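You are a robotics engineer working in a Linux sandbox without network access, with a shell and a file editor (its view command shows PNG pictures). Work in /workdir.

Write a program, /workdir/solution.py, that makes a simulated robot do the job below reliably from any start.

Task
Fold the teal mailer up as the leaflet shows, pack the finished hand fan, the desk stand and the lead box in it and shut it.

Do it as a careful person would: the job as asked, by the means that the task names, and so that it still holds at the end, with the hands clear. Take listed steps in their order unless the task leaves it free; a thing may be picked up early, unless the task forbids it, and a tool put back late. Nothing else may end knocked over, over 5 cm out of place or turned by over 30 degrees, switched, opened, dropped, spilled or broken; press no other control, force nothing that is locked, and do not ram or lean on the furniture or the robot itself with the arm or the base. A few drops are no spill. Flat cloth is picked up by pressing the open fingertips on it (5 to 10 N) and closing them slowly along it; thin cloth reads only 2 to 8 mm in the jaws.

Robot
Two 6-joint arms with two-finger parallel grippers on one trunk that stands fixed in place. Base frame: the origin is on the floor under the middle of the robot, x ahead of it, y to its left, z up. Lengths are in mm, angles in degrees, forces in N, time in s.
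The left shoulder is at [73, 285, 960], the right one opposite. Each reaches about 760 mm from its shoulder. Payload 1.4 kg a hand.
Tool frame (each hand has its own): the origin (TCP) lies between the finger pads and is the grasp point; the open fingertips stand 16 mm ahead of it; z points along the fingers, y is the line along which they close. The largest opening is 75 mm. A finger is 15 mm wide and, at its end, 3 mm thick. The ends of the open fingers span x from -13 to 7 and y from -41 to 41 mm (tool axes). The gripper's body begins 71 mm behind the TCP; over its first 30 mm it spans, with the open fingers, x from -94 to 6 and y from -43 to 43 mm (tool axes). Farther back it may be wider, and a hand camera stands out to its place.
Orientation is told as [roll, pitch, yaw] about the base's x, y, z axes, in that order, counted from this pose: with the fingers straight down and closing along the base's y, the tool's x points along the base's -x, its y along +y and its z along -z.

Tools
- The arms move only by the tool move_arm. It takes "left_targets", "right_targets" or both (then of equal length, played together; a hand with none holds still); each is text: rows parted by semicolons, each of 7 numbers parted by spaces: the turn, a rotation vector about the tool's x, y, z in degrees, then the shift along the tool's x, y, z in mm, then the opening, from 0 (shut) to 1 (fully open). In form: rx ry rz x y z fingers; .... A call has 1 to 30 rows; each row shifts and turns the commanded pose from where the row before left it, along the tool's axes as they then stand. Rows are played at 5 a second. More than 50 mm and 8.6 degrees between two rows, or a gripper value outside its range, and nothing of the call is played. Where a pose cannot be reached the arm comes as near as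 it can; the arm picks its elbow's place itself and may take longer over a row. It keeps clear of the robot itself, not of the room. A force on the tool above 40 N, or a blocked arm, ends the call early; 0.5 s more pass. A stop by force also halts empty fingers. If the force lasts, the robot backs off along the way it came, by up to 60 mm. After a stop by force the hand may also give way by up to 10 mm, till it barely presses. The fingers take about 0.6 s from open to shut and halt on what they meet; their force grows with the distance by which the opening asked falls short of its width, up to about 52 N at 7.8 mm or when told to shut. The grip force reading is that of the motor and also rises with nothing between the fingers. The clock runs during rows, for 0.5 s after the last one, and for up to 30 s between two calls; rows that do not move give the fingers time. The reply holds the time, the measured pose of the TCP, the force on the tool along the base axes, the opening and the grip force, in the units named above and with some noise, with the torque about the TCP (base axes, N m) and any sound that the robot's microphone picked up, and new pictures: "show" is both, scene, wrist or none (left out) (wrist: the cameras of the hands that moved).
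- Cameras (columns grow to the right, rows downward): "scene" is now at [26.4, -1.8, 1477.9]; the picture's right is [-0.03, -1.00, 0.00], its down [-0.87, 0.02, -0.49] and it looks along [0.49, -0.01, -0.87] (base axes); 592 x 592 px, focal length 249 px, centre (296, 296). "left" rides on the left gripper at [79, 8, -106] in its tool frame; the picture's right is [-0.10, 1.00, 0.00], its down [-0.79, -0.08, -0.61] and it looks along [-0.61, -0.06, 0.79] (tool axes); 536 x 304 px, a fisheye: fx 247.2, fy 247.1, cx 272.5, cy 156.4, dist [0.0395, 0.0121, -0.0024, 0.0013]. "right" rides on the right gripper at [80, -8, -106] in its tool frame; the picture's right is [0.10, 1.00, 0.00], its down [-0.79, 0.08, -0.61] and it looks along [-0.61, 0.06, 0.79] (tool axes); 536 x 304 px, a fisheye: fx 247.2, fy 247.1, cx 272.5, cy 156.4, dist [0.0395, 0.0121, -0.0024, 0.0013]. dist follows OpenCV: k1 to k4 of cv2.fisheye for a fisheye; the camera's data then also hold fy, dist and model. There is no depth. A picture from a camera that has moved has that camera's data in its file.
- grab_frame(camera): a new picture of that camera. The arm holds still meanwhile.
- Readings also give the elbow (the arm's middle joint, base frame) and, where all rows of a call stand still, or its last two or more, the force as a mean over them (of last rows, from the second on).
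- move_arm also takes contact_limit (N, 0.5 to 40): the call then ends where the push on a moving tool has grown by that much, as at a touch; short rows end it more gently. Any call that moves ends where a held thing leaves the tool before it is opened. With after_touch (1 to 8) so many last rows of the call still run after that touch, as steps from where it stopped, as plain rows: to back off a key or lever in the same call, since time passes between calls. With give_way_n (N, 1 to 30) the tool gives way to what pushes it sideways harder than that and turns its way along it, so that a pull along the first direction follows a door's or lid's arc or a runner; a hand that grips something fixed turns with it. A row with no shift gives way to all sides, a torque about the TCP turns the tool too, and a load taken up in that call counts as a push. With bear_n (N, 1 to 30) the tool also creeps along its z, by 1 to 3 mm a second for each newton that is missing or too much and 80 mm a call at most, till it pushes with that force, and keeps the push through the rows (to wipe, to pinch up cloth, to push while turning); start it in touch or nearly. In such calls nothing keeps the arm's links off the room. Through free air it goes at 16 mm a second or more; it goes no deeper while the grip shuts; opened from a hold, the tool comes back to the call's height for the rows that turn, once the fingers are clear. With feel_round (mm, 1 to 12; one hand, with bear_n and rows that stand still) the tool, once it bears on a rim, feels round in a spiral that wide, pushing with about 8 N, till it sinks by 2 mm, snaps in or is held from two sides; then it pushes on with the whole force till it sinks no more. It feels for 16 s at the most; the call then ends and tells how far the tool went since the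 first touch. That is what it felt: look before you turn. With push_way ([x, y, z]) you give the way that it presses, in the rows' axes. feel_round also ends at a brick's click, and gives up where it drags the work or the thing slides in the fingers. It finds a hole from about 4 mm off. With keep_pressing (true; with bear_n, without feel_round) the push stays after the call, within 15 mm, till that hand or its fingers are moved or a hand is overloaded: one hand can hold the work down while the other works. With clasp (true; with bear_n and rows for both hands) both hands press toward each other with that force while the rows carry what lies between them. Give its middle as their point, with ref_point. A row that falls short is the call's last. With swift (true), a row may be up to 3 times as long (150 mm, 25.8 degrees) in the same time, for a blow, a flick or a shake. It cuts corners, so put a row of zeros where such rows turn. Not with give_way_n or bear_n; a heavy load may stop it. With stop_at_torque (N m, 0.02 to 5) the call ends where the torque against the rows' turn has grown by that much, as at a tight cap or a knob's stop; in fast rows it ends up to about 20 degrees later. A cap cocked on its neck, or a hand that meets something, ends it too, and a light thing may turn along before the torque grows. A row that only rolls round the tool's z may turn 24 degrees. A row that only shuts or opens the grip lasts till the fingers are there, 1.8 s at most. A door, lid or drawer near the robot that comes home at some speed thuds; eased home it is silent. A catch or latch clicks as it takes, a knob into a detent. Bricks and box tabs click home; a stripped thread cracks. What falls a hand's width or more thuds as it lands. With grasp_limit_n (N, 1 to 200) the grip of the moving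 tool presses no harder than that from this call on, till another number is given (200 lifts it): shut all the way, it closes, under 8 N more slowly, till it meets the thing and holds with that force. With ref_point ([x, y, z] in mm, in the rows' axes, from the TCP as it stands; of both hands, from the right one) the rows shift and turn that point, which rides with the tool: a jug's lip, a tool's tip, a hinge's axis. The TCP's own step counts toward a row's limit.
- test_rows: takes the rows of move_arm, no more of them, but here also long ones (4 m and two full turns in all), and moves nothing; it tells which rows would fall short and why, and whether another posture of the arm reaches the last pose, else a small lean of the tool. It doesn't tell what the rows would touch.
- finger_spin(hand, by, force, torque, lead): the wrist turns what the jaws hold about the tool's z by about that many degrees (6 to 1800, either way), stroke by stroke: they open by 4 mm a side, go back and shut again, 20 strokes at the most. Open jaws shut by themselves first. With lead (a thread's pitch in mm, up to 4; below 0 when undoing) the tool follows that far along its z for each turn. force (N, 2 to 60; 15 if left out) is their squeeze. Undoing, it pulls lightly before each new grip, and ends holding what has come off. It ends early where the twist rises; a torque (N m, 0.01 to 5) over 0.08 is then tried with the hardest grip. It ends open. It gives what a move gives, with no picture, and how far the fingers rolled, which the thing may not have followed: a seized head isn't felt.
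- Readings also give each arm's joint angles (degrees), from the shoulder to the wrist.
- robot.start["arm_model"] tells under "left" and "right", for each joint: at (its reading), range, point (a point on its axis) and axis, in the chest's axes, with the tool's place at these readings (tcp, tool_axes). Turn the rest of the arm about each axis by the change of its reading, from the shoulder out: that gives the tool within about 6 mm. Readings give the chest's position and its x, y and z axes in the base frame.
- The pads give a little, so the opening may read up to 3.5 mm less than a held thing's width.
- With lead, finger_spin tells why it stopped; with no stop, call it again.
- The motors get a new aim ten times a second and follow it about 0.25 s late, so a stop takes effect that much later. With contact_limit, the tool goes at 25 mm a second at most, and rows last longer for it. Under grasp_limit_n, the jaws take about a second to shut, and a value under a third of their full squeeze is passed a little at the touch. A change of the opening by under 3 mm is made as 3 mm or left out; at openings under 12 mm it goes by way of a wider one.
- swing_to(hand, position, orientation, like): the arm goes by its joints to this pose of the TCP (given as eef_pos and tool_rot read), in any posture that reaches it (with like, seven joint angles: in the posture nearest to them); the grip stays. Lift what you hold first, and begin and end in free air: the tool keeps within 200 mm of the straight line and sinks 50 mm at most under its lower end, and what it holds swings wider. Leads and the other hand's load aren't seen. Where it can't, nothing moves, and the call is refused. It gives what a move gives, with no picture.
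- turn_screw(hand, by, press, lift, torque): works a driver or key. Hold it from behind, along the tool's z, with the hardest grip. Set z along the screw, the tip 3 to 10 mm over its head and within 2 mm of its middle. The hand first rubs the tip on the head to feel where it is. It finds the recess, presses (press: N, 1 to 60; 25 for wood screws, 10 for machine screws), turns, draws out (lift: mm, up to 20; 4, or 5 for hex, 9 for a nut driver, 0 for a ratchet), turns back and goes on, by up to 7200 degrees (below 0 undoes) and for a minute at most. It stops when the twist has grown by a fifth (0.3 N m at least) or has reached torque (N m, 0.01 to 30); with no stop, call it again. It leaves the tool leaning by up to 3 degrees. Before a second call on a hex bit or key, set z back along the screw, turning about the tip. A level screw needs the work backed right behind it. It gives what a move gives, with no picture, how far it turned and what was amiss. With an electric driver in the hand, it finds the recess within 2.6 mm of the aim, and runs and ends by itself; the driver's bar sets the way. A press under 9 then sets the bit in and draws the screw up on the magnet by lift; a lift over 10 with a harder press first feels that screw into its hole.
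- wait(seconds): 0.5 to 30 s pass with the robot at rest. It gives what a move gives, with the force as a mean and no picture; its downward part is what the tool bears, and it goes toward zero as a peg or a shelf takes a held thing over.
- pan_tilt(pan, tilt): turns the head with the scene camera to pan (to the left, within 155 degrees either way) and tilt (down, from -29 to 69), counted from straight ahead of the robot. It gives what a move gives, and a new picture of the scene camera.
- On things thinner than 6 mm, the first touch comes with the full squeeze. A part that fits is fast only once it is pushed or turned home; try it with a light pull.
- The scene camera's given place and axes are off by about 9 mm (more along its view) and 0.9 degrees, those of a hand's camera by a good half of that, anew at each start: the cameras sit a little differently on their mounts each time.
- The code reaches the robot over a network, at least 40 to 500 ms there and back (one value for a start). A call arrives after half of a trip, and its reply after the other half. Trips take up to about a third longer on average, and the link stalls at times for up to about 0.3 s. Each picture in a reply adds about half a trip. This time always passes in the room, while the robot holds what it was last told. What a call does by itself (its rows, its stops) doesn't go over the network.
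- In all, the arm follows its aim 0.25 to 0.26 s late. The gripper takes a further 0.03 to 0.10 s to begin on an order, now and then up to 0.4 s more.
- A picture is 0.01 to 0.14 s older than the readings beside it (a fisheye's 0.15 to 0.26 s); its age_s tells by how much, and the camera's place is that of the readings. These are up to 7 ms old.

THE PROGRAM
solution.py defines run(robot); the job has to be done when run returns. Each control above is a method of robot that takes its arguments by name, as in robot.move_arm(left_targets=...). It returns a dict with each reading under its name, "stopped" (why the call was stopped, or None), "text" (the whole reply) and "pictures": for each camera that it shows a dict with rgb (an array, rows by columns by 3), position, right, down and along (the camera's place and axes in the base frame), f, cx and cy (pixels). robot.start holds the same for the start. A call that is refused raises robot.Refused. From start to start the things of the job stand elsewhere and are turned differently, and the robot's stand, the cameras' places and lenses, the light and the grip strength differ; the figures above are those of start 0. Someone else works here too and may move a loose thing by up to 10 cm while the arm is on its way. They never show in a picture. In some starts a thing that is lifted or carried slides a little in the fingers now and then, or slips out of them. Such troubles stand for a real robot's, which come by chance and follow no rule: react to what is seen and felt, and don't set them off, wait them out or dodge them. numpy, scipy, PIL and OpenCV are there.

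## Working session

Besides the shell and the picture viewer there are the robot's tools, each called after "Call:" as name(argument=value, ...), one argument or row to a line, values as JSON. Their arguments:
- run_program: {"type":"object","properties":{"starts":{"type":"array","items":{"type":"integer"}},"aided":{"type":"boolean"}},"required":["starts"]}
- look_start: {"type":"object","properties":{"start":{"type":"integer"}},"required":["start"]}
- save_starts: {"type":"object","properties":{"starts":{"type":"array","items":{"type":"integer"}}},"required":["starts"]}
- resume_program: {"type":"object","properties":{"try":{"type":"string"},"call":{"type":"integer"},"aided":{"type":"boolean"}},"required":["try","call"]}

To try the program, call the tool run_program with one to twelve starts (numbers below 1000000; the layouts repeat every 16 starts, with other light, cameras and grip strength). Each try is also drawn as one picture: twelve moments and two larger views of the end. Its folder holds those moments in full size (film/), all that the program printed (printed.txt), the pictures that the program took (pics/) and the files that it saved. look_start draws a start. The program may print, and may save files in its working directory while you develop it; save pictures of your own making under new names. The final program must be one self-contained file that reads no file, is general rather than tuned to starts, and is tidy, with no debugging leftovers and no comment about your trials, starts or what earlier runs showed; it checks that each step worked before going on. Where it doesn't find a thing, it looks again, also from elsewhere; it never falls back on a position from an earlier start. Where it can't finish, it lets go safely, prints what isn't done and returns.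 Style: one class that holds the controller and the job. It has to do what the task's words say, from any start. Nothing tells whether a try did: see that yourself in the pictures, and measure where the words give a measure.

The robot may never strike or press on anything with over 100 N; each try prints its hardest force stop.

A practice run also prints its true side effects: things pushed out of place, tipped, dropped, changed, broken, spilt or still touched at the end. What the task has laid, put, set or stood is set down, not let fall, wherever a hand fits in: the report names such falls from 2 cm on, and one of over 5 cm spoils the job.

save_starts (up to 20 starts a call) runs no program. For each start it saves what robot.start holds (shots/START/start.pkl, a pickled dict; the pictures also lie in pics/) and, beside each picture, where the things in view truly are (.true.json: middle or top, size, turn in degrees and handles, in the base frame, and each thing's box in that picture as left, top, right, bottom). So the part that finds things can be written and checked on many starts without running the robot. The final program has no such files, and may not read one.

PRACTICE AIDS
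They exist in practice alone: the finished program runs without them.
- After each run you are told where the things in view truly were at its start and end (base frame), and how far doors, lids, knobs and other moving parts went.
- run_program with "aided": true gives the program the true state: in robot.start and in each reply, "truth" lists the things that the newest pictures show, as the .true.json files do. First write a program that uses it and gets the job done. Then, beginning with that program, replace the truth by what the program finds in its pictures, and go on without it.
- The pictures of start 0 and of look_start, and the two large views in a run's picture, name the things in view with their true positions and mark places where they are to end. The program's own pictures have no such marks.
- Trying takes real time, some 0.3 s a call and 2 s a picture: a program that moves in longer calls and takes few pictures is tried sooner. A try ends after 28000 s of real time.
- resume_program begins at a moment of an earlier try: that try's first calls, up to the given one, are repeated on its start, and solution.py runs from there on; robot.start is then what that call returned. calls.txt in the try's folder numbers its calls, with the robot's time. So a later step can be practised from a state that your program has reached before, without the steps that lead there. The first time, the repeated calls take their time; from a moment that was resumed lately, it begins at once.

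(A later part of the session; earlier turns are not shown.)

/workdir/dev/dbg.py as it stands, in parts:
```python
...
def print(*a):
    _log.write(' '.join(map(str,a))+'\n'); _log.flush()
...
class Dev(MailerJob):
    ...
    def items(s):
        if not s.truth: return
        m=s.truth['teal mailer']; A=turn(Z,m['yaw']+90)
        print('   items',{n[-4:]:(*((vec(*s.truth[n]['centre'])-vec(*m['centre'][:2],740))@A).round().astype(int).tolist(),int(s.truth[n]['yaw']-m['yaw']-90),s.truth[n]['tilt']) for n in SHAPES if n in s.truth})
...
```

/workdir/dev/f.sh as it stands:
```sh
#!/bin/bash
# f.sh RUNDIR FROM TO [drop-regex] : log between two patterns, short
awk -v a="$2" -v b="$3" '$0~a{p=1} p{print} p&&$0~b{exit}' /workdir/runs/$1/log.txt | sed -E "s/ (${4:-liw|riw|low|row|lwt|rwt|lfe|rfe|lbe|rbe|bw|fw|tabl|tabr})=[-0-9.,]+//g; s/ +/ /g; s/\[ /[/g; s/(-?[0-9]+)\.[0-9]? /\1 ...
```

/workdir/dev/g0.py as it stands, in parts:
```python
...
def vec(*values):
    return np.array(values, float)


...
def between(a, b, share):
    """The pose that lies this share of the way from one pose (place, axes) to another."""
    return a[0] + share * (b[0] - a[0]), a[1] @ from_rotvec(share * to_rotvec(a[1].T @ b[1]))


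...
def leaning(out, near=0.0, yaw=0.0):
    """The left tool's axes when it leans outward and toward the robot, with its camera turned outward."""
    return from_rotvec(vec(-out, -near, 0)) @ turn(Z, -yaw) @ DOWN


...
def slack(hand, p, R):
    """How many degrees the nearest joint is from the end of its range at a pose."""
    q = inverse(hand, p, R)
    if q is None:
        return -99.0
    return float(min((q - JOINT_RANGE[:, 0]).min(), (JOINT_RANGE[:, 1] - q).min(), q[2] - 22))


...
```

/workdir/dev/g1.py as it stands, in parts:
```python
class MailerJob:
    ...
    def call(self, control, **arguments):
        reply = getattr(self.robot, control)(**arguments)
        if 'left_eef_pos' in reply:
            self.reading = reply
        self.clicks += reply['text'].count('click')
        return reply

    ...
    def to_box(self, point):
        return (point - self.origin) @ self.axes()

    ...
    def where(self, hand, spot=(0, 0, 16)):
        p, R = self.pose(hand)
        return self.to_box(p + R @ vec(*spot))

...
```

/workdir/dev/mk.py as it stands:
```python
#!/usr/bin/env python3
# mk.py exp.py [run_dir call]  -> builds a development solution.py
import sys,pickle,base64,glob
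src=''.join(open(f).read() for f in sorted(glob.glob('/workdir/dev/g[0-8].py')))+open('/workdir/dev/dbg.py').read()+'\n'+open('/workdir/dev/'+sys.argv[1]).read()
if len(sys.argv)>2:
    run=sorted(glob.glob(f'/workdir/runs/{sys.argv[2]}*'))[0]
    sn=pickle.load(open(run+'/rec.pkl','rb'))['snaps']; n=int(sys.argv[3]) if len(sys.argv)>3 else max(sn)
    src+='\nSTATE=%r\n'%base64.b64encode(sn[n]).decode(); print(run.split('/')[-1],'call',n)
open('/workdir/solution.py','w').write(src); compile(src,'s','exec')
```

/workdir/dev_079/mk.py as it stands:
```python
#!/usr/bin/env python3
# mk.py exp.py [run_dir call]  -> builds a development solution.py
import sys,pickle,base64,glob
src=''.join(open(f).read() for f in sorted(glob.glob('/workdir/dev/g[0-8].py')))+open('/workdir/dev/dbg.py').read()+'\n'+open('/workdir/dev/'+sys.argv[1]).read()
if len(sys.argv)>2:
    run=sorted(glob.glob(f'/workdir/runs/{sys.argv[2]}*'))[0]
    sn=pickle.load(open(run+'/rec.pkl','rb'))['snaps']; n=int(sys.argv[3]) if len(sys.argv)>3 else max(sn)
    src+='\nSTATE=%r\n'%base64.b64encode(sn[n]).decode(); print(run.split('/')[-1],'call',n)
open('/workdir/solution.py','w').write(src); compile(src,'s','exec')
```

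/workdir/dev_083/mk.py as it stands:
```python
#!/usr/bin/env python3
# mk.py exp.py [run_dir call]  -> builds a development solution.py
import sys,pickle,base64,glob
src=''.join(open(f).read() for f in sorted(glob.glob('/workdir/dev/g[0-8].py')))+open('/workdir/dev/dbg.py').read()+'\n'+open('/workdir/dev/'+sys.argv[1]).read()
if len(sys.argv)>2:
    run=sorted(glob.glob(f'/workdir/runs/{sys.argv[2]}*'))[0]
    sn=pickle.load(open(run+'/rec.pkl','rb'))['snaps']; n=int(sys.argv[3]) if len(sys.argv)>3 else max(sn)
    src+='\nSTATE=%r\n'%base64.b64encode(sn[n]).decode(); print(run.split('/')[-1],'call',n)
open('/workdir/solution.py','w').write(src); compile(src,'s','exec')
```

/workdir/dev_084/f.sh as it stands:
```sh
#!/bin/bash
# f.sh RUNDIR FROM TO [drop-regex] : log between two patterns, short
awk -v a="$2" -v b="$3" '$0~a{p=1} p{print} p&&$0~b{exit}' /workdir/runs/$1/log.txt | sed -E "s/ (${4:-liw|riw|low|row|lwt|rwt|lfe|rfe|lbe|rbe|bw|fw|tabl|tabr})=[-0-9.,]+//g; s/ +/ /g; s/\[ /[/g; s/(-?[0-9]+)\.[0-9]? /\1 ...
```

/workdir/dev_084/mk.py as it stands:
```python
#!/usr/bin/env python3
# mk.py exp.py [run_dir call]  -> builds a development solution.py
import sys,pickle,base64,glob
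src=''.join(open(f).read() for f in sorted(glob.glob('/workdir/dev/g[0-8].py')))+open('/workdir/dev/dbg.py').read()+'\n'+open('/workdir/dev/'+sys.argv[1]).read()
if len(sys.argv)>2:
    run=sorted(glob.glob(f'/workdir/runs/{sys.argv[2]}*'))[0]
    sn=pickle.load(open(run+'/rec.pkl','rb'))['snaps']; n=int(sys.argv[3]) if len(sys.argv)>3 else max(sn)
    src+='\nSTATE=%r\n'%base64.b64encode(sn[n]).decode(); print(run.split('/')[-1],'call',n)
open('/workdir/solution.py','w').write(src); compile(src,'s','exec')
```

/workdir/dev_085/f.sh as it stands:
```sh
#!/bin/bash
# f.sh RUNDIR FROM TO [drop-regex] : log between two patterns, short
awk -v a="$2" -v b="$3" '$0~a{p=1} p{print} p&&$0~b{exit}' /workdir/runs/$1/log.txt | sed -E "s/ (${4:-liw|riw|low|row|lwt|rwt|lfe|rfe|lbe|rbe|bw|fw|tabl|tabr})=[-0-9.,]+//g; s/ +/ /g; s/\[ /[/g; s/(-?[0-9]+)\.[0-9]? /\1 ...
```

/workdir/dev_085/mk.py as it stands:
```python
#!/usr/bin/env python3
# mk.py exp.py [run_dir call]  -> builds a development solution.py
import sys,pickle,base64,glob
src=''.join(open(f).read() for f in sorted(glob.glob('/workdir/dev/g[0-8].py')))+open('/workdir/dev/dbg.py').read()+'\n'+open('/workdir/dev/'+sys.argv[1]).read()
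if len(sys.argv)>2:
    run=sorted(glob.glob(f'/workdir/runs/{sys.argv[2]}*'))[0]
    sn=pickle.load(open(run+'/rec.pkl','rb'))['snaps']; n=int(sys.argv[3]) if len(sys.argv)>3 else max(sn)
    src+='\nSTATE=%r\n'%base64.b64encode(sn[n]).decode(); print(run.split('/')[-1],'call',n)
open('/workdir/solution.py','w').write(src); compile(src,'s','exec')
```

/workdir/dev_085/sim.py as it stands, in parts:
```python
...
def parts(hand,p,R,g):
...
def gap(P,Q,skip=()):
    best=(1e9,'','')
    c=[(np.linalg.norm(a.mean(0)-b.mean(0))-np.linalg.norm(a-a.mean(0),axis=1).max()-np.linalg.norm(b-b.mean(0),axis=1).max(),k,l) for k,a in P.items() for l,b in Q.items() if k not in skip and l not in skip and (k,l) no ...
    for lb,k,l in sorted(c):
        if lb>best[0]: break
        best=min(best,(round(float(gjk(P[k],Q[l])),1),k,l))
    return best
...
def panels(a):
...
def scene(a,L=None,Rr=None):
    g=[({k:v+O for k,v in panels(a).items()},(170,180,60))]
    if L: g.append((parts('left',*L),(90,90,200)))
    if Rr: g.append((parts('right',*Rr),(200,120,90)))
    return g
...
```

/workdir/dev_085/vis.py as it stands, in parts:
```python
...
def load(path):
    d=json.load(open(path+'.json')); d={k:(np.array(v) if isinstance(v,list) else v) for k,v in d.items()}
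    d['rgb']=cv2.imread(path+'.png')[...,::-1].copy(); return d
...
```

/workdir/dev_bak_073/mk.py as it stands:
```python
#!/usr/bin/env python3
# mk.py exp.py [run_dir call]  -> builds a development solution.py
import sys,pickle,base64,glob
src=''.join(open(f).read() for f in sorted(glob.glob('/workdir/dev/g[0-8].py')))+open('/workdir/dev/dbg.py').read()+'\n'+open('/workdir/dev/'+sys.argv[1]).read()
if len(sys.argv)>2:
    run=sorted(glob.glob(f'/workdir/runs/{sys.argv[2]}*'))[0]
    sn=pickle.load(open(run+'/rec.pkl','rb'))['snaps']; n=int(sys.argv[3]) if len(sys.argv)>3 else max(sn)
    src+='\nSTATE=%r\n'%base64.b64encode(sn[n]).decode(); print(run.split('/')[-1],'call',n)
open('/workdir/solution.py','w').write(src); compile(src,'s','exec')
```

```bash
cd /workdir; cat > dev/t9.py <<'E'
import sys,glob,pickle,re
exec(''.join(open(f).read() for f in sorted(glob.glob('/workdir/dev/g[0-8].py'))))
np.set_printoptions(precision=0,suppress=True,linewidth=200)
class Rb: pass
def state(R,n):
    sn=R['snaps']; k=max(k for k in sn if k<=n); s=MailerJob.__new__(MailerJob); s.__dict__.update(pickle.loads(sn[k]))
    x=R['rec'][n-1]; assert x['n']==n
    s.reading=x['r']; s.heading=x['heading']; s.goal=x['goal']; s.origin,s.yaw=x['box']; return s
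if __name__=='__main__':
  for d in sorted(glob.glob('/workdir/runs/08[56]_start*')):
    log=open(d+'/log.txt').read(); R=pickle.load(open(d+'/rec.pkl','rb'))
    out=[]
    for m in list(re.finditer(r'\[(\d+)[^\]]*\] ear left: (\w)',log))[::2]:
        n=int(m.group(1))+1; hand={'l':'left','r':'right'}[m.group(2)]; s=state(R,n)
        g,G=s.goal[hand]; out.append(f"{hand[0]} {s.where(hand)} e={s.where(hand)-s.to_box(g+16*G[:,2])} box {s.origin[:2]} {s.yaw:.0f}")
    print(d[-11:],' | '.join(out), re.findall(r'tie.*',log))
E
python3 dev/t9.py
```

```text
/085_start0 l [-110.  208.   61.] e=[-7.  3. -2.] box [378. -51.] -1 | r [-112. -207.   64.] e=[-9. -2.  1.] box [377. -57.] -2 ['tie [ 1.4 -0.2  0. ] -0.5268961411100577']
085_start13 r [-108. -208.   61.] e=[-5. -3. -2.] box [373. 100.] 0 | l [-109.  207.   62.] e=[-6.  2. -1.] box [384. 104.] 2 ['tie [0.5 0.8 0. ] -0.05071551738980418']
085_start14 l [-108.  209.   63.] e=[-5.  4.  0.] box [369. -45.] -0 | r [-110. -207.   63.] e=[-7. -2.  0.] box [375. -51.] -2 ['tie [-0.2  0.5  0. ] -0.3025862764708336']
085_start15 l [-109.  212.   62.] e=[-6.  7. -1.] box [369. -45.] -0 | r [-112. -206.   61.] e=[-9. -1. -2.] box [377. -45.] -2 ['tie [0.5 0.7 0. ] -0.3456407702814772']
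/085_start4 r [-109. -208.   60.] e=[-6. -3. -3.] box [378.  48.] 1 | l [-110.  206.   60.] e=[-7.  1. -3.] box [386.  53.] 4 ['tie [ 0.6 -0.1  0. ] 0.2288364840110404']
/085_start5 r [-110. -209.   61.] e=[-7. -4. -2.] box [376.  46.] 0 | l [-111.  207.   62.] e=[-8.  2. -1.] box [383.  50.] 2 ['tie [ 0.7 -0.6  0. ] 0.37307549587643507']
/085_start6 l [-109.  209.   60.] e=[-6.  4. -3.] box [373. -45.] -1 | r [-110. -206.   61.] e=[-7. -1. -2.] box [380. -45.] -2 ['tie [-0.  -2.6  0. ] -0.11598630503563356']
/085_start8 r [-108. -209.   60.] e=[-5. -4. -3.] box [368.  56.] -0 | l [-111.  206.   62.] e=[-8.  1. -1.] box [374.  61.] 2 ['tie [0.2 0.3 0. ] 0.37200909971844']
086_start16 l [-111.  209.   61.] e=[-8.  4. -2.] box [378. -48.] -1 | r [-111. -207.   62.] e=[-8. -2. -1.] box [382. -53.] -3 ['tie [ 2.  -0.9  0. ] -0.5119951382253163']
086_start17 r [-109. -208.   63.] e=[-6. -3. -0.] box [376.  53.] 1 | l [-112.  207.   60.] e=[-9.  2. -3.] box [382.  58.] 3 ['tie [2.  0.4 0. ] 0.04317298207703857']
086_start18 l [-108.  208.   61.] e=[-5.  3. -2.] box [378. -46.] -1 | r [-105. -207.   60.] e=[-2. -2. -3.] box [391. -48.] -4 ['tie [0.9 0.8 0. ] 0.010624160810593253']
086_start19 r [-109. -210.   61.] e=[-6. -5. -2.] box [371.  55.] 0 | l [-114.  205.   64.] e=[-11.   0.   1.] box [374.  59.] 2 ['tie [-0.2 -0.2  0. ] 0.10149520229515474']
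086_start20 r [-110. -209.   62.] e=[-7. -4. -1.] box [375.  46.] 1 | l [-109.  208.   61.] e=[-6.  3. -2.] box [380.  50.] 2 ['tie [ 0.9 -0.5  0. ] 0.23537438997726667']
086_start21 r [-110. -207.   62.] e=[-7. -2. -1.] box [370.  42.] -1 | l [-110.  207.   64.] e=[-7.  2.  1.] box [376.  45.] 1 ['tie [1.  0.1 0. ] 0.3491013627673851']
086_start22 l [-109.  207.   62.] e=[-6.  2. -1.] box [377. -46.] -1 | r [-114. -208.   62.] e=[-11.  -3.  -1.] box [379. -48.] -2 ['tie [ 0.1 -1.6  0. ] -0.08441482593218552']
086_start23 r [-108. -208.   63.] e=[-5. -3. -0.] box [375.  45.] 0 ['tie [1.2 1.3 0. ] 0.023940336602919388']
086_start25 r [-108. -207.   62.] e=[-5. -2. -1.] box [374.  51.] 1 | l [-111.  208.   63.] e=[-8.  3. -0.] box [381.  52.] 3 ['tie [ 0.1 -1.1  0. ] 0.37493414326625896']
086_start26 r [-107. -212.   58.] e=[-4. -7. -5.] box [371. 100.] -0 | l [-109.  205.   62.] e=[-6.  0. -1.] box [382. 103.] 0 ['tie [1.1 0.1 0. ] 0.23341727105876942']
086_start27 r [-107. -209.   64.] e=[-4. -4.  1.] box [373.  45.] -0 | l [-108.  203.   62.] e=[-5. -2. -1.] box [380.  47.] 2 ['tie [ 0.  -1.4  0. ] 0.26018261020222155']
086_start28 l [-110.  209.   62.] e=[-7.  4. -1.] box [371. -45.] -0 | r [-111. -207.   63.] e=[-8. -2. -0.] box [376. -49.] -2 ['tie [ 1.7 -0.2  0. ] 0.17695076246839392']
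```

View /workdir/runs/086_start17/film.png

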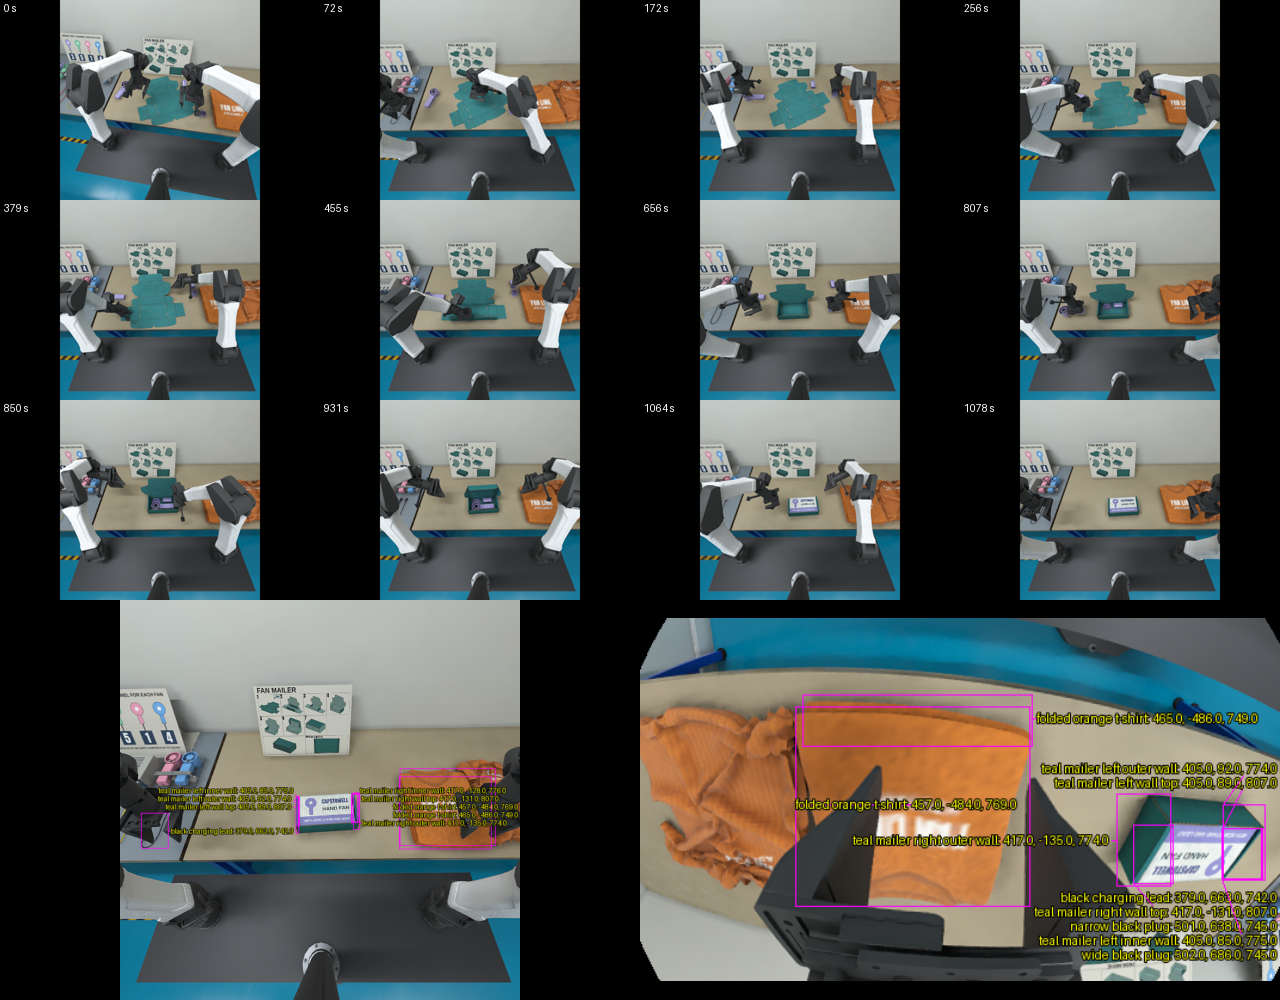

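```bash
cd /workdir; cat > dev/ends.py <<'E'
import sys,glob,cv2,numpy as np
ims=[]
for d in sorted(glob.glob(f'/workdir/runs/{sys.argv[1]}_start*'),key=lambda d:int(d.split('start')[1])):
    f=sorted(glob.glob(d+'/film/*'))
    f=[x for x in sorted(glob.glob(d+'/pics/*scene.png'))][-1] if len(sys.argv)>2 else [x for x in f if x.endswith(('.png','.jpg'))][-1]
    im=cv2.imread(f); im=cv2.resize(im[250:370,220:400],None,fx=2,fy=2,interpolation=cv2.INTER_CUBIC)
    cv2.putText(im,d.split('start')[1],(4,18),0,.6,(0,0,255),2); ims.append(im)
while len(ims)%4: ims.append(ims[0]*0)
cv2.imwrite('/workdir/view/a.png',np.vstack([np.hstack(ims[i:i+4]) for i in range(0,len(ims),4)]))
E
ls runs/086_start17/film; python3 dev/ends.py 086 1; grep -oE "^ +locate\[[0-9]+\]|lfe=[-0-9]+" runs/086_start17/log.txt | tr '\n' ' ' | cut -c1-1200
```

```text
00_0s.png
01_72s.png
02_172s.png
03_256s.png
04_379s.png
05_455s.png
06_656s.png
07_807s.png
08_850s.png
09_931s.png
10_1064s.png
11_1078s.png
  locate[115]   locate[117]   locate[125]   locate[127]   locate[135]   locate[137]   locate[145]   locate[147]   locate[170]   locate[179]   locate[191]   locate[193]   locate[207] lfe=3   locate[210]   locate[216]   locate[222]   locate[236]   locate[244]   locate[293]   locate[306]   locate[317]   locate[344]   locate[354]   locate[384]   locate[395]   locate[397]   locate[403]   locate[406]   locate[415]   locate[419]   locate[432]   locate[441]   locate[445]   locate[445]   locate[472]   locate[472]   locate[501]   locate[501] 
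```

View /workdir/view/a.png

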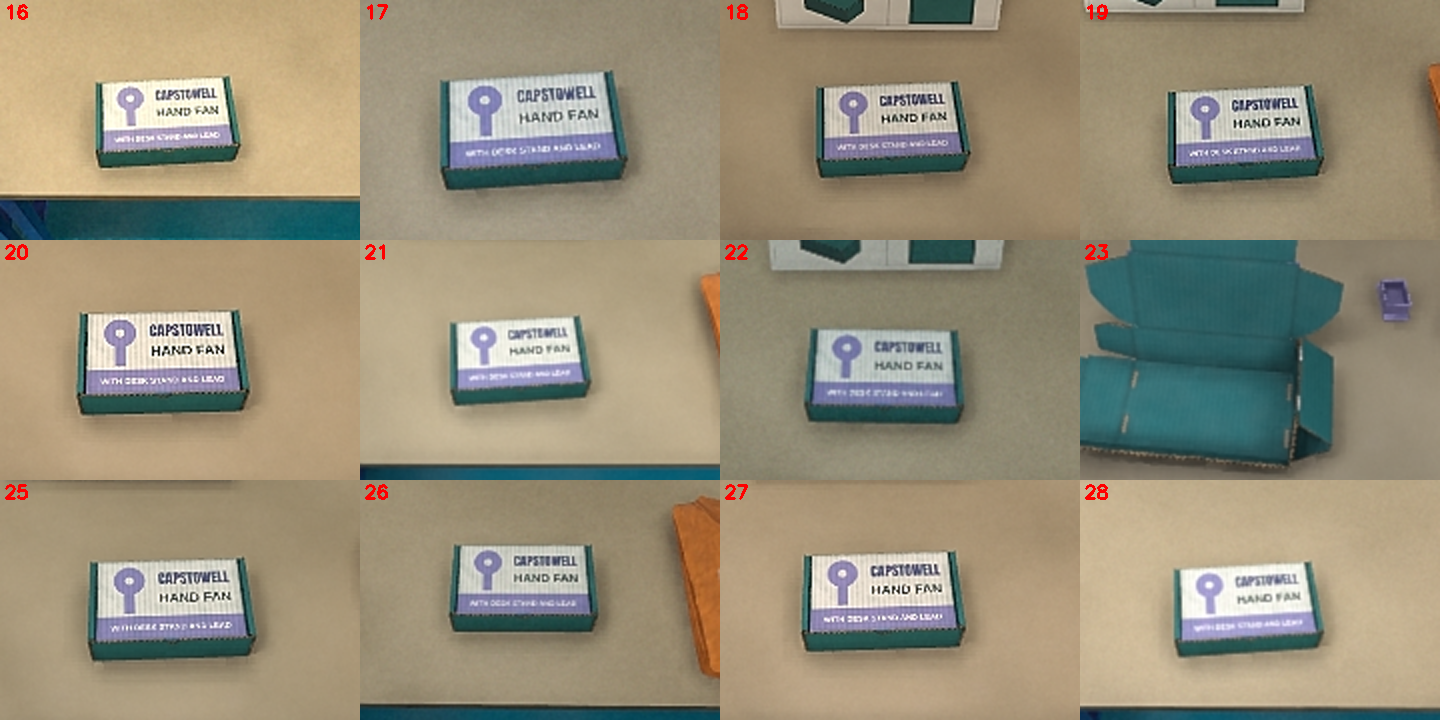

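```bash
cd /workdir; W=200 dev/f.sh 086_start23 "MARK back wall" "Stopped" xxx; W=200 dev/f.sh 083_start10 "dressed" "Stopped" xxx; echo; grep -h "dressed" -B1 runs/086*/log.txt | grep locate | sed -E 's/ +/ /g' | cut -c1-170
```

```text
== MARK back wall call 190 t 314.6
[192] tipped: r [154 -114 82] e=[2 0 4] F=[-4 -0 1] o=2.1
 locate[193] d= [3 -0] 0 q 0.95 0.03 floor=35+1 back=72-1 | box 373 44 783 3 35 bw=72 lbe=-3 l=-2 rbe=-16 rwing=25 
[196] front pinch: l [-55 56 113] e=[7 -4 12] F=[0 -0 0] o=2.1
 locate[199] d= [-1 0] 0 q 0.71 0.04 back=78-2 right_wing=4+6 | box 365 54 2 0 bw=78 fw=88 lbe=-14 rwing=4 
[199] down: l [-63 52 32] e=[1 4 -2] F=[-1 0 9] o=2.1
[202] fw 90: l [-66 53 32] e=[-4 0 -0] F=[0 0 6] o=2.1
 locate[205] d= [-0 0] -0 q 0.72 0.04 | box 375 43 1 0 bw=78 fw=88 lbe=-14 rwing=4 
== MARK fold_walls call 206 t 349.0
[208] ear 1 332: r [79 -136 35] e=[51 -53 3] F=[-0 -17 5 ] o=0.0
[209] ear 1: r [40 -80 40] e=[11 2 8] F=[-2 -1 1] o=0.0
[210] ear left: r [3 -182 98] e=[3 2 3] F=[-0 0 -0] o=0.0
[212] ear -1 152: r [-29 -78 44] e=[-1 4 -0] F=[-1 -1 0] o=0.0
[213] ear -1 160: r [-35 -76 43] e=[-4 2 -1] F=[-0 -1 0] o=0.0
[214] ear -1: r [-37 -76 44 ] e=[-5 2 -1 ] F=[-1 -1 -0] o=0.0
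[215] ear left: r [2 -185 93] e=[2 -0 -1] F=[2 1 0 ] o=0.0
 grip says [370 58 ] 1.7
 locate[218] d= [-0 -0] -0 q 0.78 0.04 back=81-0 lid=-0+2 right_wing=4+3 | box 377 55 3 0 bw=81 fw=69 lbe=-14 rfe=92 rwing=4 
[221] wing again: r [80 -115 117] e=[0 1 0] F=[-2 -0 -0] o=2.1
[223] dress: r [47 -116 119] e=[2 -0 2] F=[3 -2 -0] o=2.1
 locate[226] d= [-0 0] -0 q 0.76 0.04 back=92-1 lid=1+3 | box 377 54 3 0 bw=92 fw=69 lbe=-14 rfe=92 
[226] dressed: r [-1 -277 121] e=[-1 2 1] F=[0 0 1] o=0.0
[229] under: r [-36 -228 9] e=[-1 -0 -2] F=[1 -1 -1] o=0.0
[230] lowered: r [-30 -226 18] e=[4 -4 -3] F=[1 -2 -2] o=0.0
[231] 65: r [-26 -143 107] e=[-4 -1 -2] F=[0 -0 -1] o=0.0
 grip says [383 57 ] 4.1
[234] 90: r [-32 -93 92] e=[-10 0 -1] F=[-3 -2 2] o=38.1
[235] over: r [-30 -96 75] e=[-7 5 -2] F=[-2 -0 3] o=75.0
[236] astride: r [-31 -106 59] e=[-8 -1 4] F=[-0 3 6] o=70.8
[237] closing: r [-24 -99 48] e=[-2 8 24] F=[-1 -2 16] o=34.8
[238] squeezed: r [-24 -101 49] e=[-2 8 25] F=[-2 -2 16] o=30.9
at RuntimeError('the right side wall does not roll over its ears') ['do_job:1836', 'fold_sides:1781', 'roll_side_wall:1126']
Stopped: the right side wall does not roll over its ears. Not done: fold in the ears and the side walls; pack the desk stand, the lead box and the hand fan; tuck in the wings and the flap and shut the
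[242 362s] dressed: r [-1 -279 122] e=[-0 0 2] F=[0 0 0] o=0 | box 378 99 1 0 bw=82 fw=69 rfe=99 rwing=3 
[247 367s] under: r [-34 -229 15] e=[0 -1 3] F=[1 -0 0] o=0 | box 387 108 753 2 5 bw=81 fw=68 low=2 lwt=2 rbe=79 rfe=99 
[250 369s] lowered: r [-31 -226 18] e=[4 -4 -3] F=[2 -1 -0] o=0 | box 381 104 4 0 bw=80 fw=70 rbe=79 rfe=99 riw=7 row=9 rwt=7 
[252 372s] 65: r [-24 -143 109] e=[-2 -0 -0] F=[-0 -0 -2] o=0 | box 382 104 4 0 bw=78 fw=70 rbe=84 rfe=99 riw=6 rwing=3 row=69 rwt=7 
 grip says [385 100 ] 2.3
[256 376s] 90: r [-32 -95 91] e=[-11 -0 -2] F=[-3 -1 0] o=38 | box 386 101 3 0 bw=77 fw=89 rbe=94 rfe=99 riw=13 rwing=3 row=91 rwt=44 
[259 378s] over: r [-28 -94 74] e=[-5 7 -3] F=[-1 -0 2] o=74 | box 386 101 3 0 bw=78 fw=89 rbe=97 rfe=99 riw=36 rwing=3 row=90 rwt=62 
[262 380s] astride: r [-30 -109 51] e=[-7 -5 -4] F=[0 3 2] o=70 | box 386 101 3 0 bw=78 fw=89 rbe=89 rfe=99 riw=80 rwing=3 row=88 rwt=50 
[265 382s] closing: r [-26 -105 35] e=[-4 2 11] F=[-1 -0 9] o=23 | box 386 100 3 0 bw=79 fw=89 rbe=90 rfe=93 riw=113 rwing=3 row=90 rwt=43 tabr=81.4,10.6
[267 384s] squeezed: r [-26 -109 35] e=[-4 0 11] F=[0 -0 9] o=15 | box 386 101 3 0 bw=80 fw=89 rbe=90 rfe=91 riw=117 rwing=3 row=90 rwt=50 tabr=92.9,5.7
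Stopped: the right side wall does not roll over its ears. Not done: fold in the ears and the side walls; pack the desk stand, the lead box and the hand fan; tuck in the wings and the flap and shut the

 locate[211] d= [-1. -0.] 0.7 q 0.76 0.05 back=86+0 lid=1+1 | box 376 -48 741 -2 0 bw=86 fw=69 lfe=97 lwing=2 rbe=-7 
 locate[244] d= [-0.3 0.5] 0.1 q 0.76 0.04 back=90-0 lid=1+2 | box 376 53 741 2 0 bw=90 fw=69 lbe=-10 rfe=98 
 locate[246] d= [ 0.5 -1.2] 0.5 q 0.76 0.04 back=90+0 lid=2+1 | box 381 -46 741 -3 0 bw=90 fw=69 lfe=99 l=2 rbe=-10 
 locate[233] d= [-0.5 0.3] 0.0 q 0.77 0.04 back=88+1 lid=4+0 | box 371 57 741 1 0 bw=88 fw=70 lbe=-9 l=4 rfe=93 
 locate[229] d= [ 0.4 -0.8] -0.8 q 0.76 0.04 back=88+1 lid=4+1 | box 373 49 741 2 0 bw=88 fw=69 lbe=-8 l=4 rfe=95 
 locate[197] d= [0.3 0.5] -0.3 q 0.77 0.05 back=87+0 lid=0+2 | box 370 44 741 0 0 bw=87 fw=69 lbe=-9 rfe=88 
 locate[244] d= [ 0.2 -0.1] -0.2 q 0.76 0.04 back=90-0 lid=3+2 | box 374 -45 741 -1 0 bw=90 fw=69 lfe=99 l=3 rbe=-11 
 locate[226] d= [-0.4 0.4] -0.4 q 0.76 0.04 back=92-1 lid=1+3 | box 377 54 742 3 0 bw=92 fw=69 lbe=-14 rfe=92 
 locate[220] d= [-0.5 0.1] -0.6 q 0.75 0.05 back=92-0 lid=1+2 | box 375 53 741 2 0 bw=92 fw=69 lbe=-14 rfe=97 
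 locate[225] d= [2.1 0.2] -1.3 q 0.8 0.04 back=87+3 lid=-0+1 | box 372 102 741 1 0 bw=87 fw=69 lbe=-8 rfe=89 
 locate[199] d= [0.5 1.1] -0.2 q 0.77 0.04 back=88+1 lid=1+0 | box 373 46 741 1 0 bw=88 fw=70 lbe=-9 rfe=91 
 locate[207] d= [-0. -0.4] -0.3 q 0.75 0.05 back=88+1 lid=4+2 | box 370 -46 741 -1 0 bw=88 fw=69 rbe=-8 
```

```bash
cd /workdir; cat > dev/peek.py <<'E'
def exp(s):
    for c in ('scene','right','left'):
        s.call('grab_frame',camera=c)
    print({k:v.get('now') for k,v in s.truth.items() if 'now' in v}, s.truth['teal mailer'])
E
python3 dev/mk.py peek.py; grep -n "^20[6-9]\|^23[4-8]" runs/086_start23/calls.txt | cut -c1-100
```

```text
206:206 349.0 s move_arm
207:207 351.7 s move_arm
208:208 355.8 s move_arm
209:209 359.5 s wait
234:234 414.2 s move_arm
235:235 416.2 s move_arm
236:236 417.7 s move_arm
237:237 419.8 s move_arm
238:238 421.1 s move_arm
```

Call:
resume_program(
  try="086_start23",
  call=208,
  aided=true,
)

```text
start 23: the program ran to its end; ended at 357 s after 3 calls; force stops 0; side effects: fan box front is still touched; fan box right back ear is still touched; picture: runs/087_start23/film.png
truly, at the start (base frame, mm): teal mailer middle [418.0, 53.0, 741.0], turned -109.0 degrees; finished hand fan middle [584.0, 278.0, 762.0], turned 148.0 degrees; teal mailer inside top [422.0, 52.0, 743.0], turned -109.0 degrees; desk stand middle [567.0, -212.0, 753.0], turned 3.0 degrees; lead box middle [363.0, -275.0, 751.0], turned 17.0 degrees; teal mailer right inner wall middle [348.0, -153.0, 741.0], turned to 0.0 degrees (shut 90.0, open 0.0); teal mailer right wall top middle [359.0, -119.0, 741.0], turned to 0.0 degrees (shut 90.0, open 0.0); teal mailer right outer wall middle [371.0, -85.0,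 741.0], turned to 0.0 degrees (shut 90.0, open 0.0); teal mailer right back ear middle [463.0, -109.0, 741.0], turned to 0.0 degrees (shut 90.0, open 0.0); teal mailer right front ear middle [283.0, -47.0, 741.0], turned to -0.0 degrees (shut 90.0, open 0.0); teal mailer right lid wing middle [559.0, -129.0, 741.0], turned to 0.0 degrees (shut 90.0, open 0.0); black charging lead middle [379.0, 613.0, 742.0]; teal mailer back wall middle [510.0, 22.0, 741.0], turned to -0.0 degrees (shut 90.0, open 0.0); teal mailer front wall middle [327.0, 84.0, 741.0], turned to 0.0 degrees (shut 90.0, open 0.0); teal mailer left front ear middle [373.0, 215.0, 741.0], turned to -0.0 degrees (shut 90.0, open 0.0); narrow black plug middle [501.0, 588.0, 745.0], turned -90.0 degrees
truly, at the end (base frame, mm): teal mailer middle [379.0, 60.0, 741.0], turned -84.0 degrees; finished hand fan middle [527.0, 398.0, 762.0], turned 106.0 degrees; teal mailer inside top [383.0, 61.0, 743.0], turned -84.0 degrees; desk stand middle [567.0, -212.0, 753.0], turned 3.0 degrees; lead box middle [518.0, -316.0, 751.0], turned 0.0 degrees; teal mailer right back ear middle [431.0, -34.0, 777.0], turned to 111.9 degrees (shut 90.0, open 0.0); teal mailer front wall middle [315.0, 54.0, 774.0], turned to 89.0 degrees (shut 90.0, open 0.0); teal mailer right outer wall middle [394.0, -85.0, 742.0], turned to 0.0 degrees (shut 90.0, open 0.0); teal mailer left front ear middle [302.0, 192.0, 773.0], turned to 1.2 degrees (shut 90.0, open 0.0); teal mailer right wall top middle [397.0, -121.0, 742.0], turned to 0.8 degrees (shut 90.0, open 0.0); teal mailer right front ear middle [329.0, -84.0, 773.0], turned to 0.0 degrees (shut 90.0, open 0.0); teal mailer right lid wing middle [474.0, -57.0,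 869.0], turned to 3.8 degrees (shut 90.0, open 0.0); teal mailer left outer wall middle [365.0, 206.0, 742.0], turned to 0.5 degrees (shut 90.0, open 0.0); teal mailer back wall middle [448.0, 67.0, 774.0], turned to 81.1 degrees (shut 90.0, open 0.0); teal mailer right inner wall middle [401.0, -156.0, 742.0], turned to -0.0 degrees (shut 90.0, open 0.0); teal mailer left wall top middle [362.0, 241.0, 742.0], turned to 1.0 degrees (shut 90.0, open 0.0)
truly, parts that move: teal mailer right inner wall turns from 90 (shut) to 0 (open) degrees: 0 at the start, 0 to 0 on the way, -0 at the end; teal mailer right wall top turns from 90 (shut) to 0 (open) degrees: 0 at the start, 0 to 0.8 on the way, 0.8 at the end; teal mailer right outer wall turns from 90 (shut) to 0 (open) degrees: 0 at the start, -0.1 to 0 on the way, 0 at the end; teal mailer right back ear turns from 90 (shut) to 0 (open) degrees: 0 at the start, -65.5 to 111.9 on the way, 111.9 at the end; teal mailer right front ear turns from 90 (shut) to 0 (open) degrees: -0 at the start, -0 to -0 on the way, 0 at the end; teal mailer right lid wing turns from 90 (shut) to 0 (open) degrees: 0 at the start, -13.1 to 56.9 on the way, 3.8 at the end; teal mailer back wall turns from 90 (shut) to 0 (open) degrees: -0 at the start, -0 to 97.5 on the way, 81.1 at the end; teal mailer front wall turns from 90 (shut) to 0 (open) degrees: 0 at the start, 0 to 108 on the way, 89 at the end
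```

Call:
resume_program(
  try="086_start23",
  call=238,
  aided=true,
)

```text
start 23: the program ran to its end; ended at 422 s after 3 calls; force stops 0; side effects: fan box front is still touched; fan box right side is still touched; fan box right inner is still touched; picture: runs/088_start23/film.png
truly, at the start (base frame, mm): teal mailer middle [418.0, 53.0, 741.0], turned -109.0 degrees; finished hand fan middle [584.0, 278.0, 762.0], turned 148.0 degrees; teal mailer inside top [422.0, 52.0, 743.0], turned -109.0 degrees; desk stand middle [567.0, -212.0, 753.0], turned 3.0 degrees; lead box middle [363.0, -275.0, 751.0], turned 17.0 degrees; teal mailer right inner wall middle [348.0, -153.0, 741.0], turned to 0.0 degrees (shut 90.0, open 0.0); teal mailer right wall top middle [359.0, -119.0, 741.0], turned to 0.0 degrees (shut 90.0, open 0.0); teal mailer right outer wall middle [371.0, -85.0, 741.0], turned to 0.0 degrees (shut 90.0, open 0.0); teal mailer right back ear middle [463.0, -109.0, 741.0], turned to 0.0 degrees (shut 90.0, open 0.0); teal mailer right front ear middle [283.0, -47.0, 741.0], turned to -0.0 degrees (shut 90.0, open 0.0); teal mailer right lid wing middle [559.0, -129.0, 741.0], turned to 0.0 degrees (shut 90.0, open 0.0); black charging lead middle [379.0, 613.0, 742.0]; teal mailer back wall middle [510.0, 22.0, 741.0], turned to -0.0 degrees (shut 90.0, open 0.0); teal mailer front wall middle [327.0, 84.0, 741.0], turned to 0.0 degrees (shut 90.0, open 0.0); teal mailer left front ear middle [373.0, 215.0, 741.0], turned to -0.0 degrees (shut 90.0, open 0.0); narrow black plug middle [501.0, 588.0, 745.0], turned -90.0 degrees
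truly, at the end (base frame, mm): teal mailer middle [384.0, 57.0, 741.0], turned -85.0 degrees; finished hand fan middle [527.0, 398.0, 762.0], turned 106.0 degrees; teal mailer inside top [388.0, 58.0, 743.0], turned -85.0 degrees; desk stand middle [567.0, -212.0, 753.0], turned 3.0 degrees; lead box middle [518.0, -316.0, 751.0], turned 0.0 degrees; teal mailer right front ear middle [357.0, -54.0, 773.0], turned to 91.6 degrees (shut 90.0, open 0.0); teal mailer right wall top middle [393.0, -55.0, 810.0], turned to 22.3 degrees (shut 90.0, open 0.0); teal mailer right inner wall middle [391.0, -31.0, 790.0], turned to 112.2 degrees (shut 90.0, open 0.0); teal mailer right outer wall middle [393.0, -56.0, 774.0], turned to 89.7 degrees (shut 90.0, open 0.0); teal mailer front wall middle [320.0, 52.0, 774.0], turned to 89.7 degrees (shut 90.0, open 0.0); teal mailer left front ear middle [309.0, 190.0, 773.0], turned to 1.0 degrees (shut 90.0, open 0.0); teal mailer right back ear middle [437.0, -49.0, 779.0], turned to 89.5 degrees (shut 90.0, open 0.0); teal mailer left outer wall middle [371.0, 203.0, 742.0], turned to 0.6 degrees (shut 90.0, open 0.0); teal mailer left wall top middle [368.0, 239.0, 742.0], turned to 1.2 degrees (shut 90.0, open 0.0); teal mailer right lid wing middle [489.0, -61.0, 866.0], turned to 0.2 degrees (shut 90.0, open 0.0); teal mailer back wall middle [456.0, 63.0, 773.0], turned to 75.5 degrees (shut 90.0, open 0.0)
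truly, parts that move: teal mailer right inner wall turns from 90 (shut) to 0 (open) degrees: 0 at the start, 0 to 112.2 on the way, 112.2 at the end; teal mailer right wall top turns from 90 (shut) to 0 (open) degrees: 0 at the start, 0 to 44.3 on the way, 22.3 at the end; teal mailer right outer wall turns from 90 (shut) to 0 (open) degrees: 0 at the start, 0 to 90.8 on the way, 89.7 at the end; teal mailer right back ear turns from 90 (shut) to 0 (open) degrees: 0 at the start, 0 to 113.2 on the way, 89.5 at the end; teal mailer right front ear turns from 90 (shut) to 0 (open) degrees: -0 at the start, -0 to 160.1 on the way, 91.6 at the end; teal mailer right lid wing turns from 90 (shut) to 0 (open) degrees: 0 at the start, -3.4 to 6.9 on the way, 0.2 at the end; teal mailer back wall turns from 90 (shut) to 0 (open) degrees: -0 at the start, -0 to 97.5 on the way, 75.5 at the end; teal mailer front wall turns from 90 (shut) to 0 (open) degrees: 0 at the start, 0 to 89.8 on the way, 89.7 at the end
```

```bash
cd /workdir; cat > /tmp/e.py <<'E'
exec(open('/workdir/dev/sim.py').read())
def pose(point,lean,org=vec(375,-45,740)):
    R=leaning(*lean); return org+vec(*point)-16*R[:,2],R
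for bw,be in ((72,-16),(78,-16),(90,-14)):
    Q={k:v+vec(375,-45,740) for k,v in panels(dict(bw=bw,fw=90,lbe=be,llw=4,lid=-1)).items()}
    for name,path in (('old',[((103,205,50),(46,30,-15)),((100.7,150,32),(46,30,-15))]),
                      ('new',[((124,205,50),(46,30,-15)),((122,150,32),(46,30,-15))]),
                      ('new2',[((60,235,115),(46,30,-15)),((124,205,50),(46,30,-15))]),
                      ('sweep',[((122,150,32),(46,30,-15)),((71,154,32),(46,30,-15))])):
        res={}
        for t in np.linspace(0,1,7):
            p,R=between(pose(*path[0]),pose(*path[1]),t); P=parts('left',p,R,0)
            for k in ('lbe','llw','lid','tf'):
                g=gap(P,{k:Q[k]}); res[k]=min(res.get(k,(999,)),g[:2])
        print(bw,be,name,res,round(slack('left',p,R)))
E
python3 /tmp/e.py; grep -h "ear 1 " runs/08[56]*/log.txt | awk '{print $0}' | sed -E 's/ +/ /g' | grep -oE "ear 1 [0-9]+" | sort | uniq -c | sort -k4n | awk '{printf "%s:%s ",$4,$1}'
```

```text
72 -16 old {'lbe': (0.0, 'f+'), 'llw': (28.8, 'plate'), 'lid': (53.5, 'f-'), 'tf': (113.4, 'plate')} 50
72 -16 new {'lbe': (6.2, 'f+'), 'llw': (21.8, 'plate'), 'lid': (58.9, 'f-'), 'tf': (109.6, 'plate')} 50
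72 -16 new2 {'lbe': (40.8, 'f-'), 'llw': (67.6, 'f-'), 'lid': (104.7, 'f-'), 'tf': (147.2, 'plate')} 45
72 -16 sweep {'lbe': (0.0, 'f+'), 'llw': (21.8, 'plate'), 'lid': (54.9, 'f-'), 'tf': (109.6, 'plate')} 46
78 -16 old {'lbe': (0.0, 'f+'), 'llw': (25.2, 'plate'), 'lid': (55.3, 'f-'), 'tf': (113.3, 'plate')} 50
78 -16 new {'lbe': (9.1, 'f+'), 'llw': (20.1, 'plate'), 'lid': (62.1, 'f-'), 'tf': (110.5, 'plate')} 50
78 -16 new2 {'lbe': (42.8, 'f-'), 'llw': (68.3, 'f-'), 'lid': (107.1, 'f-'), 'tf': (145.6, 'plate')} 45
78 -16 sweep {'lbe': (0.0, 'f+'), 'llw': (20.1, 'plate'), 'lid': (56.4, 'f-'), 'tf': (110.5, 'plate')} 46
90 -14 old {'lbe': (0.0, 'f+'), 'llw': (20.8, 'plate'), 'lid': (59.5, 'f-'), 'tf': (112.3, 'plate')} 50
90 -14 new {'lbe': (17.6, 'f-'), 'llw': (29.2, 'plate'), 'lid': (69.1, 'f-'), 'tf': (113.3, 'plate')} 50
90 -14 new2 {'lbe': (48.0, 'f-'), 'llw': (69.9, 'f-'), 'lid': (112.0, 'f-'), 'tf': (146.6, 'plate')} 45
90 -14 sweep {'lbe': (0.0, 'f+'), 'llw': (22.3, 'plate'), 'lid': (58.0, 'f-'), 'tf': (113.0, 'plate')} 46
128:1 129:2 130:5 131:6 132:2 133:2 134:1 135:1 136:4 137:6 138:5 139:1 140:1 141:1 152:1 153:2 154:4 155:8 156:8 157:6 158:10 159:10 160:1 161:3 162:2 163:1 332:1 
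```

```bash
cd /workdir; cat > dev/retry.sh <<'E'
#!/bin/bash
for d in /workdir/runs/$1_start*; do f=$d/log.txt; c(){ grep -cE "$1" $f; }
echo "${d##*/} aside $(c '^aside') slid $(c '\] slid') pried $(c 'pried') scoop $(c 'scooped') again $(c 'wing again') back $(c '\] back:') half $(c 'half up') dress $(c '\] dress:') press $(c 'pressed [0-9]') top $(c 'on top') take $(c '\] shut:') over $(c '\] over:') side $(c 'side wall:') flap $(c '\] flap:') wings $(c '\] wings:') in $(c '\] in:') A $(c '\] A:') 40N $(c 'at 40 N') reach $(c 'out of reach')"; done
E
chmod +x dev/retry.sh; dev/retry.sh 086; dev/retry.sh 085;  grep -h "\] dressed" runs/08[345]*/log.txt | grep -oE "bw=[0-9]+" | sort | uniq -c | tr '\n' ' '
```

```text
086_start16 aside 3 slid 1 pried 1 scoop 1 again 3 back 2 half 0 dress 1 press 2 top 0 take 6 over 5 side 1 flap 1 wings 1 in 1 A 1 40N 1 reach 0
086_start17 aside 4 slid 3 pried 1 scoop 1 again 3 back 2 half 0 dress 1 press 2 top 0 take 8 over 5 side 1 flap 1 wings 1 in 1 A 2 40N 0 reach 8
086_start18 aside 3 slid 4 pried 1 scoop 1 again 3 back 2 half 1 dress 1 press 2 top 0 take 6 over 5 side 1 flap 1 wings 1 in 1 A 1 40N 0 reach 0
086_start19 aside 3 slid 2 pried 1 scoop 1 again 3 back 2 half 0 dress 1 press 2 top 0 take 6 over 5 side 1 flap 1 wings 1 in 1 A 2 40N 0 reach 3
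086_start20 aside 3 slid 1 pried 1 scoop 1 again 3 back 2 half 0 dress 1 press 2 top 0 take 6 over 5 side 1 flap 1 wings 1 in 1 A 1 40N 1 reach 0
086_start21 aside 2 slid 1 pried 1 scoop 1 again 3 back 2 half 0 dress 1 press 2 top 0 take 5 over 5 side 1 flap 1 wings 1 in 1 A 1 40N 0 reach 1
086_start22 aside 3 slid 2 pried 1 scoop 1 again 3 back 2 half 1 dress 1 press 2 top 0 take 6 over 4 side 1 flap 1 wings 1 in 1 A 1 40N 0 reach 0
086_start23 aside 2 slid 3 pried 1 scoop 1 again 3 back 2 half 0 dress 1 press 0 top 0 take 2 over 1 side 0 flap 0 wings 0 in 0 A 0 40N 0 reach 1
086_start25 aside 2 slid 2 pried 1 scoop 1 again 3 back 2 half 0 dress 1 press 4 top 0 take 5 over 5 side 1 flap 1 wings 1 in 1 A 1 40N 0 reach 4
086_start26 aside 3 slid 1 pried 1 scoop 1 again 3 back 2 half 0 dress 1 press 6 top 0 take 7 over 9 side 1 flap 1 wings 1 in 1 A 1 40N 0 reach 5
086_start27 aside 2 slid 2 pried 1 scoop 1 again 3 back 2 half 0 dress 1 press 2 top 0 take 5 over 5 side 1 flap 1 wings 1 in 1 A 1 40N 0 reach 0
086_start28 aside 3 slid 3 pried 1 scoop 1 again 3 back 2 half 0 dress 1 press 2 top 0 take 6 over 5 side 1 flap 1 wings 1 in 1 A 2 40N 0 reach 8
085_start0 aside 3 slid 1 pried 1 scoop 1 again 3 back 2 half 0 dress 1 press 2 top 0 take 6 over 5 side 1 flap 1 wings 1 in 1 A 1 40N 1 reach 0
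085_start13 aside 2 slid 1 pried 1 scoop 1 again 3 back 2 half 0 dress 1 press 2 top 0 take 5 over 5 side 1 flap 1 wings 1 in 1 A 1 40N 1 reach 0
085_start14 aside 2 slid 2 pried 1 scoop 1 again 3 back 2 half 1 dress 1 press 3 top 0 take 5 over 5 side 1 flap 1 wings 1 in 1 A 1 40N 0 reach 0
085_start15 aside 2 slid 1 pried 1 scoop 1 again 3 back 2 half 0 dress 1 press 6 top 0 take 6 over 5 side 1 flap 1 wings 1 in 1 A 1 40N 1 reach 0
085_start4 aside 3 slid 1 pried 1 scoop 1 again 3 back 2 half 0 dress 1 press 2 top 0 take 6 over 5 side 1 flap 1 wings 1 in 1 A 1 40N 0 reach 4
085_start5 aside 2 slid 1 pried 1 scoop 1 again 3 back 2 half 0 dress 1 press 2 top 0 take 5 over 5 side 1 flap 1 wings 1 in 1 A 1 40N 0 reach 1
085_start6 aside 3 slid 2 pried 1 scoop 1 again 3 back 2 half 1 dress 1 press 2 top 0 take 7 over 5 side 1 flap 1 wings 1 in 1 A 1 40N 0 reach 0
085_start8 aside 2 slid 2 pried 1 scoop 1 again 3 back 2 half 0 dress 1 press 2 top 0 take 5 over 5 side 1 flap 1 wings 1 in 1 A 1 40N 0 reach 0
      1 bw=82       1 bw=83       1 bw=84       1 bw=85       2 bw=86       4 bw=87       4 bw=88       4 bw=89       3 bw=90       5 bw=91 
```

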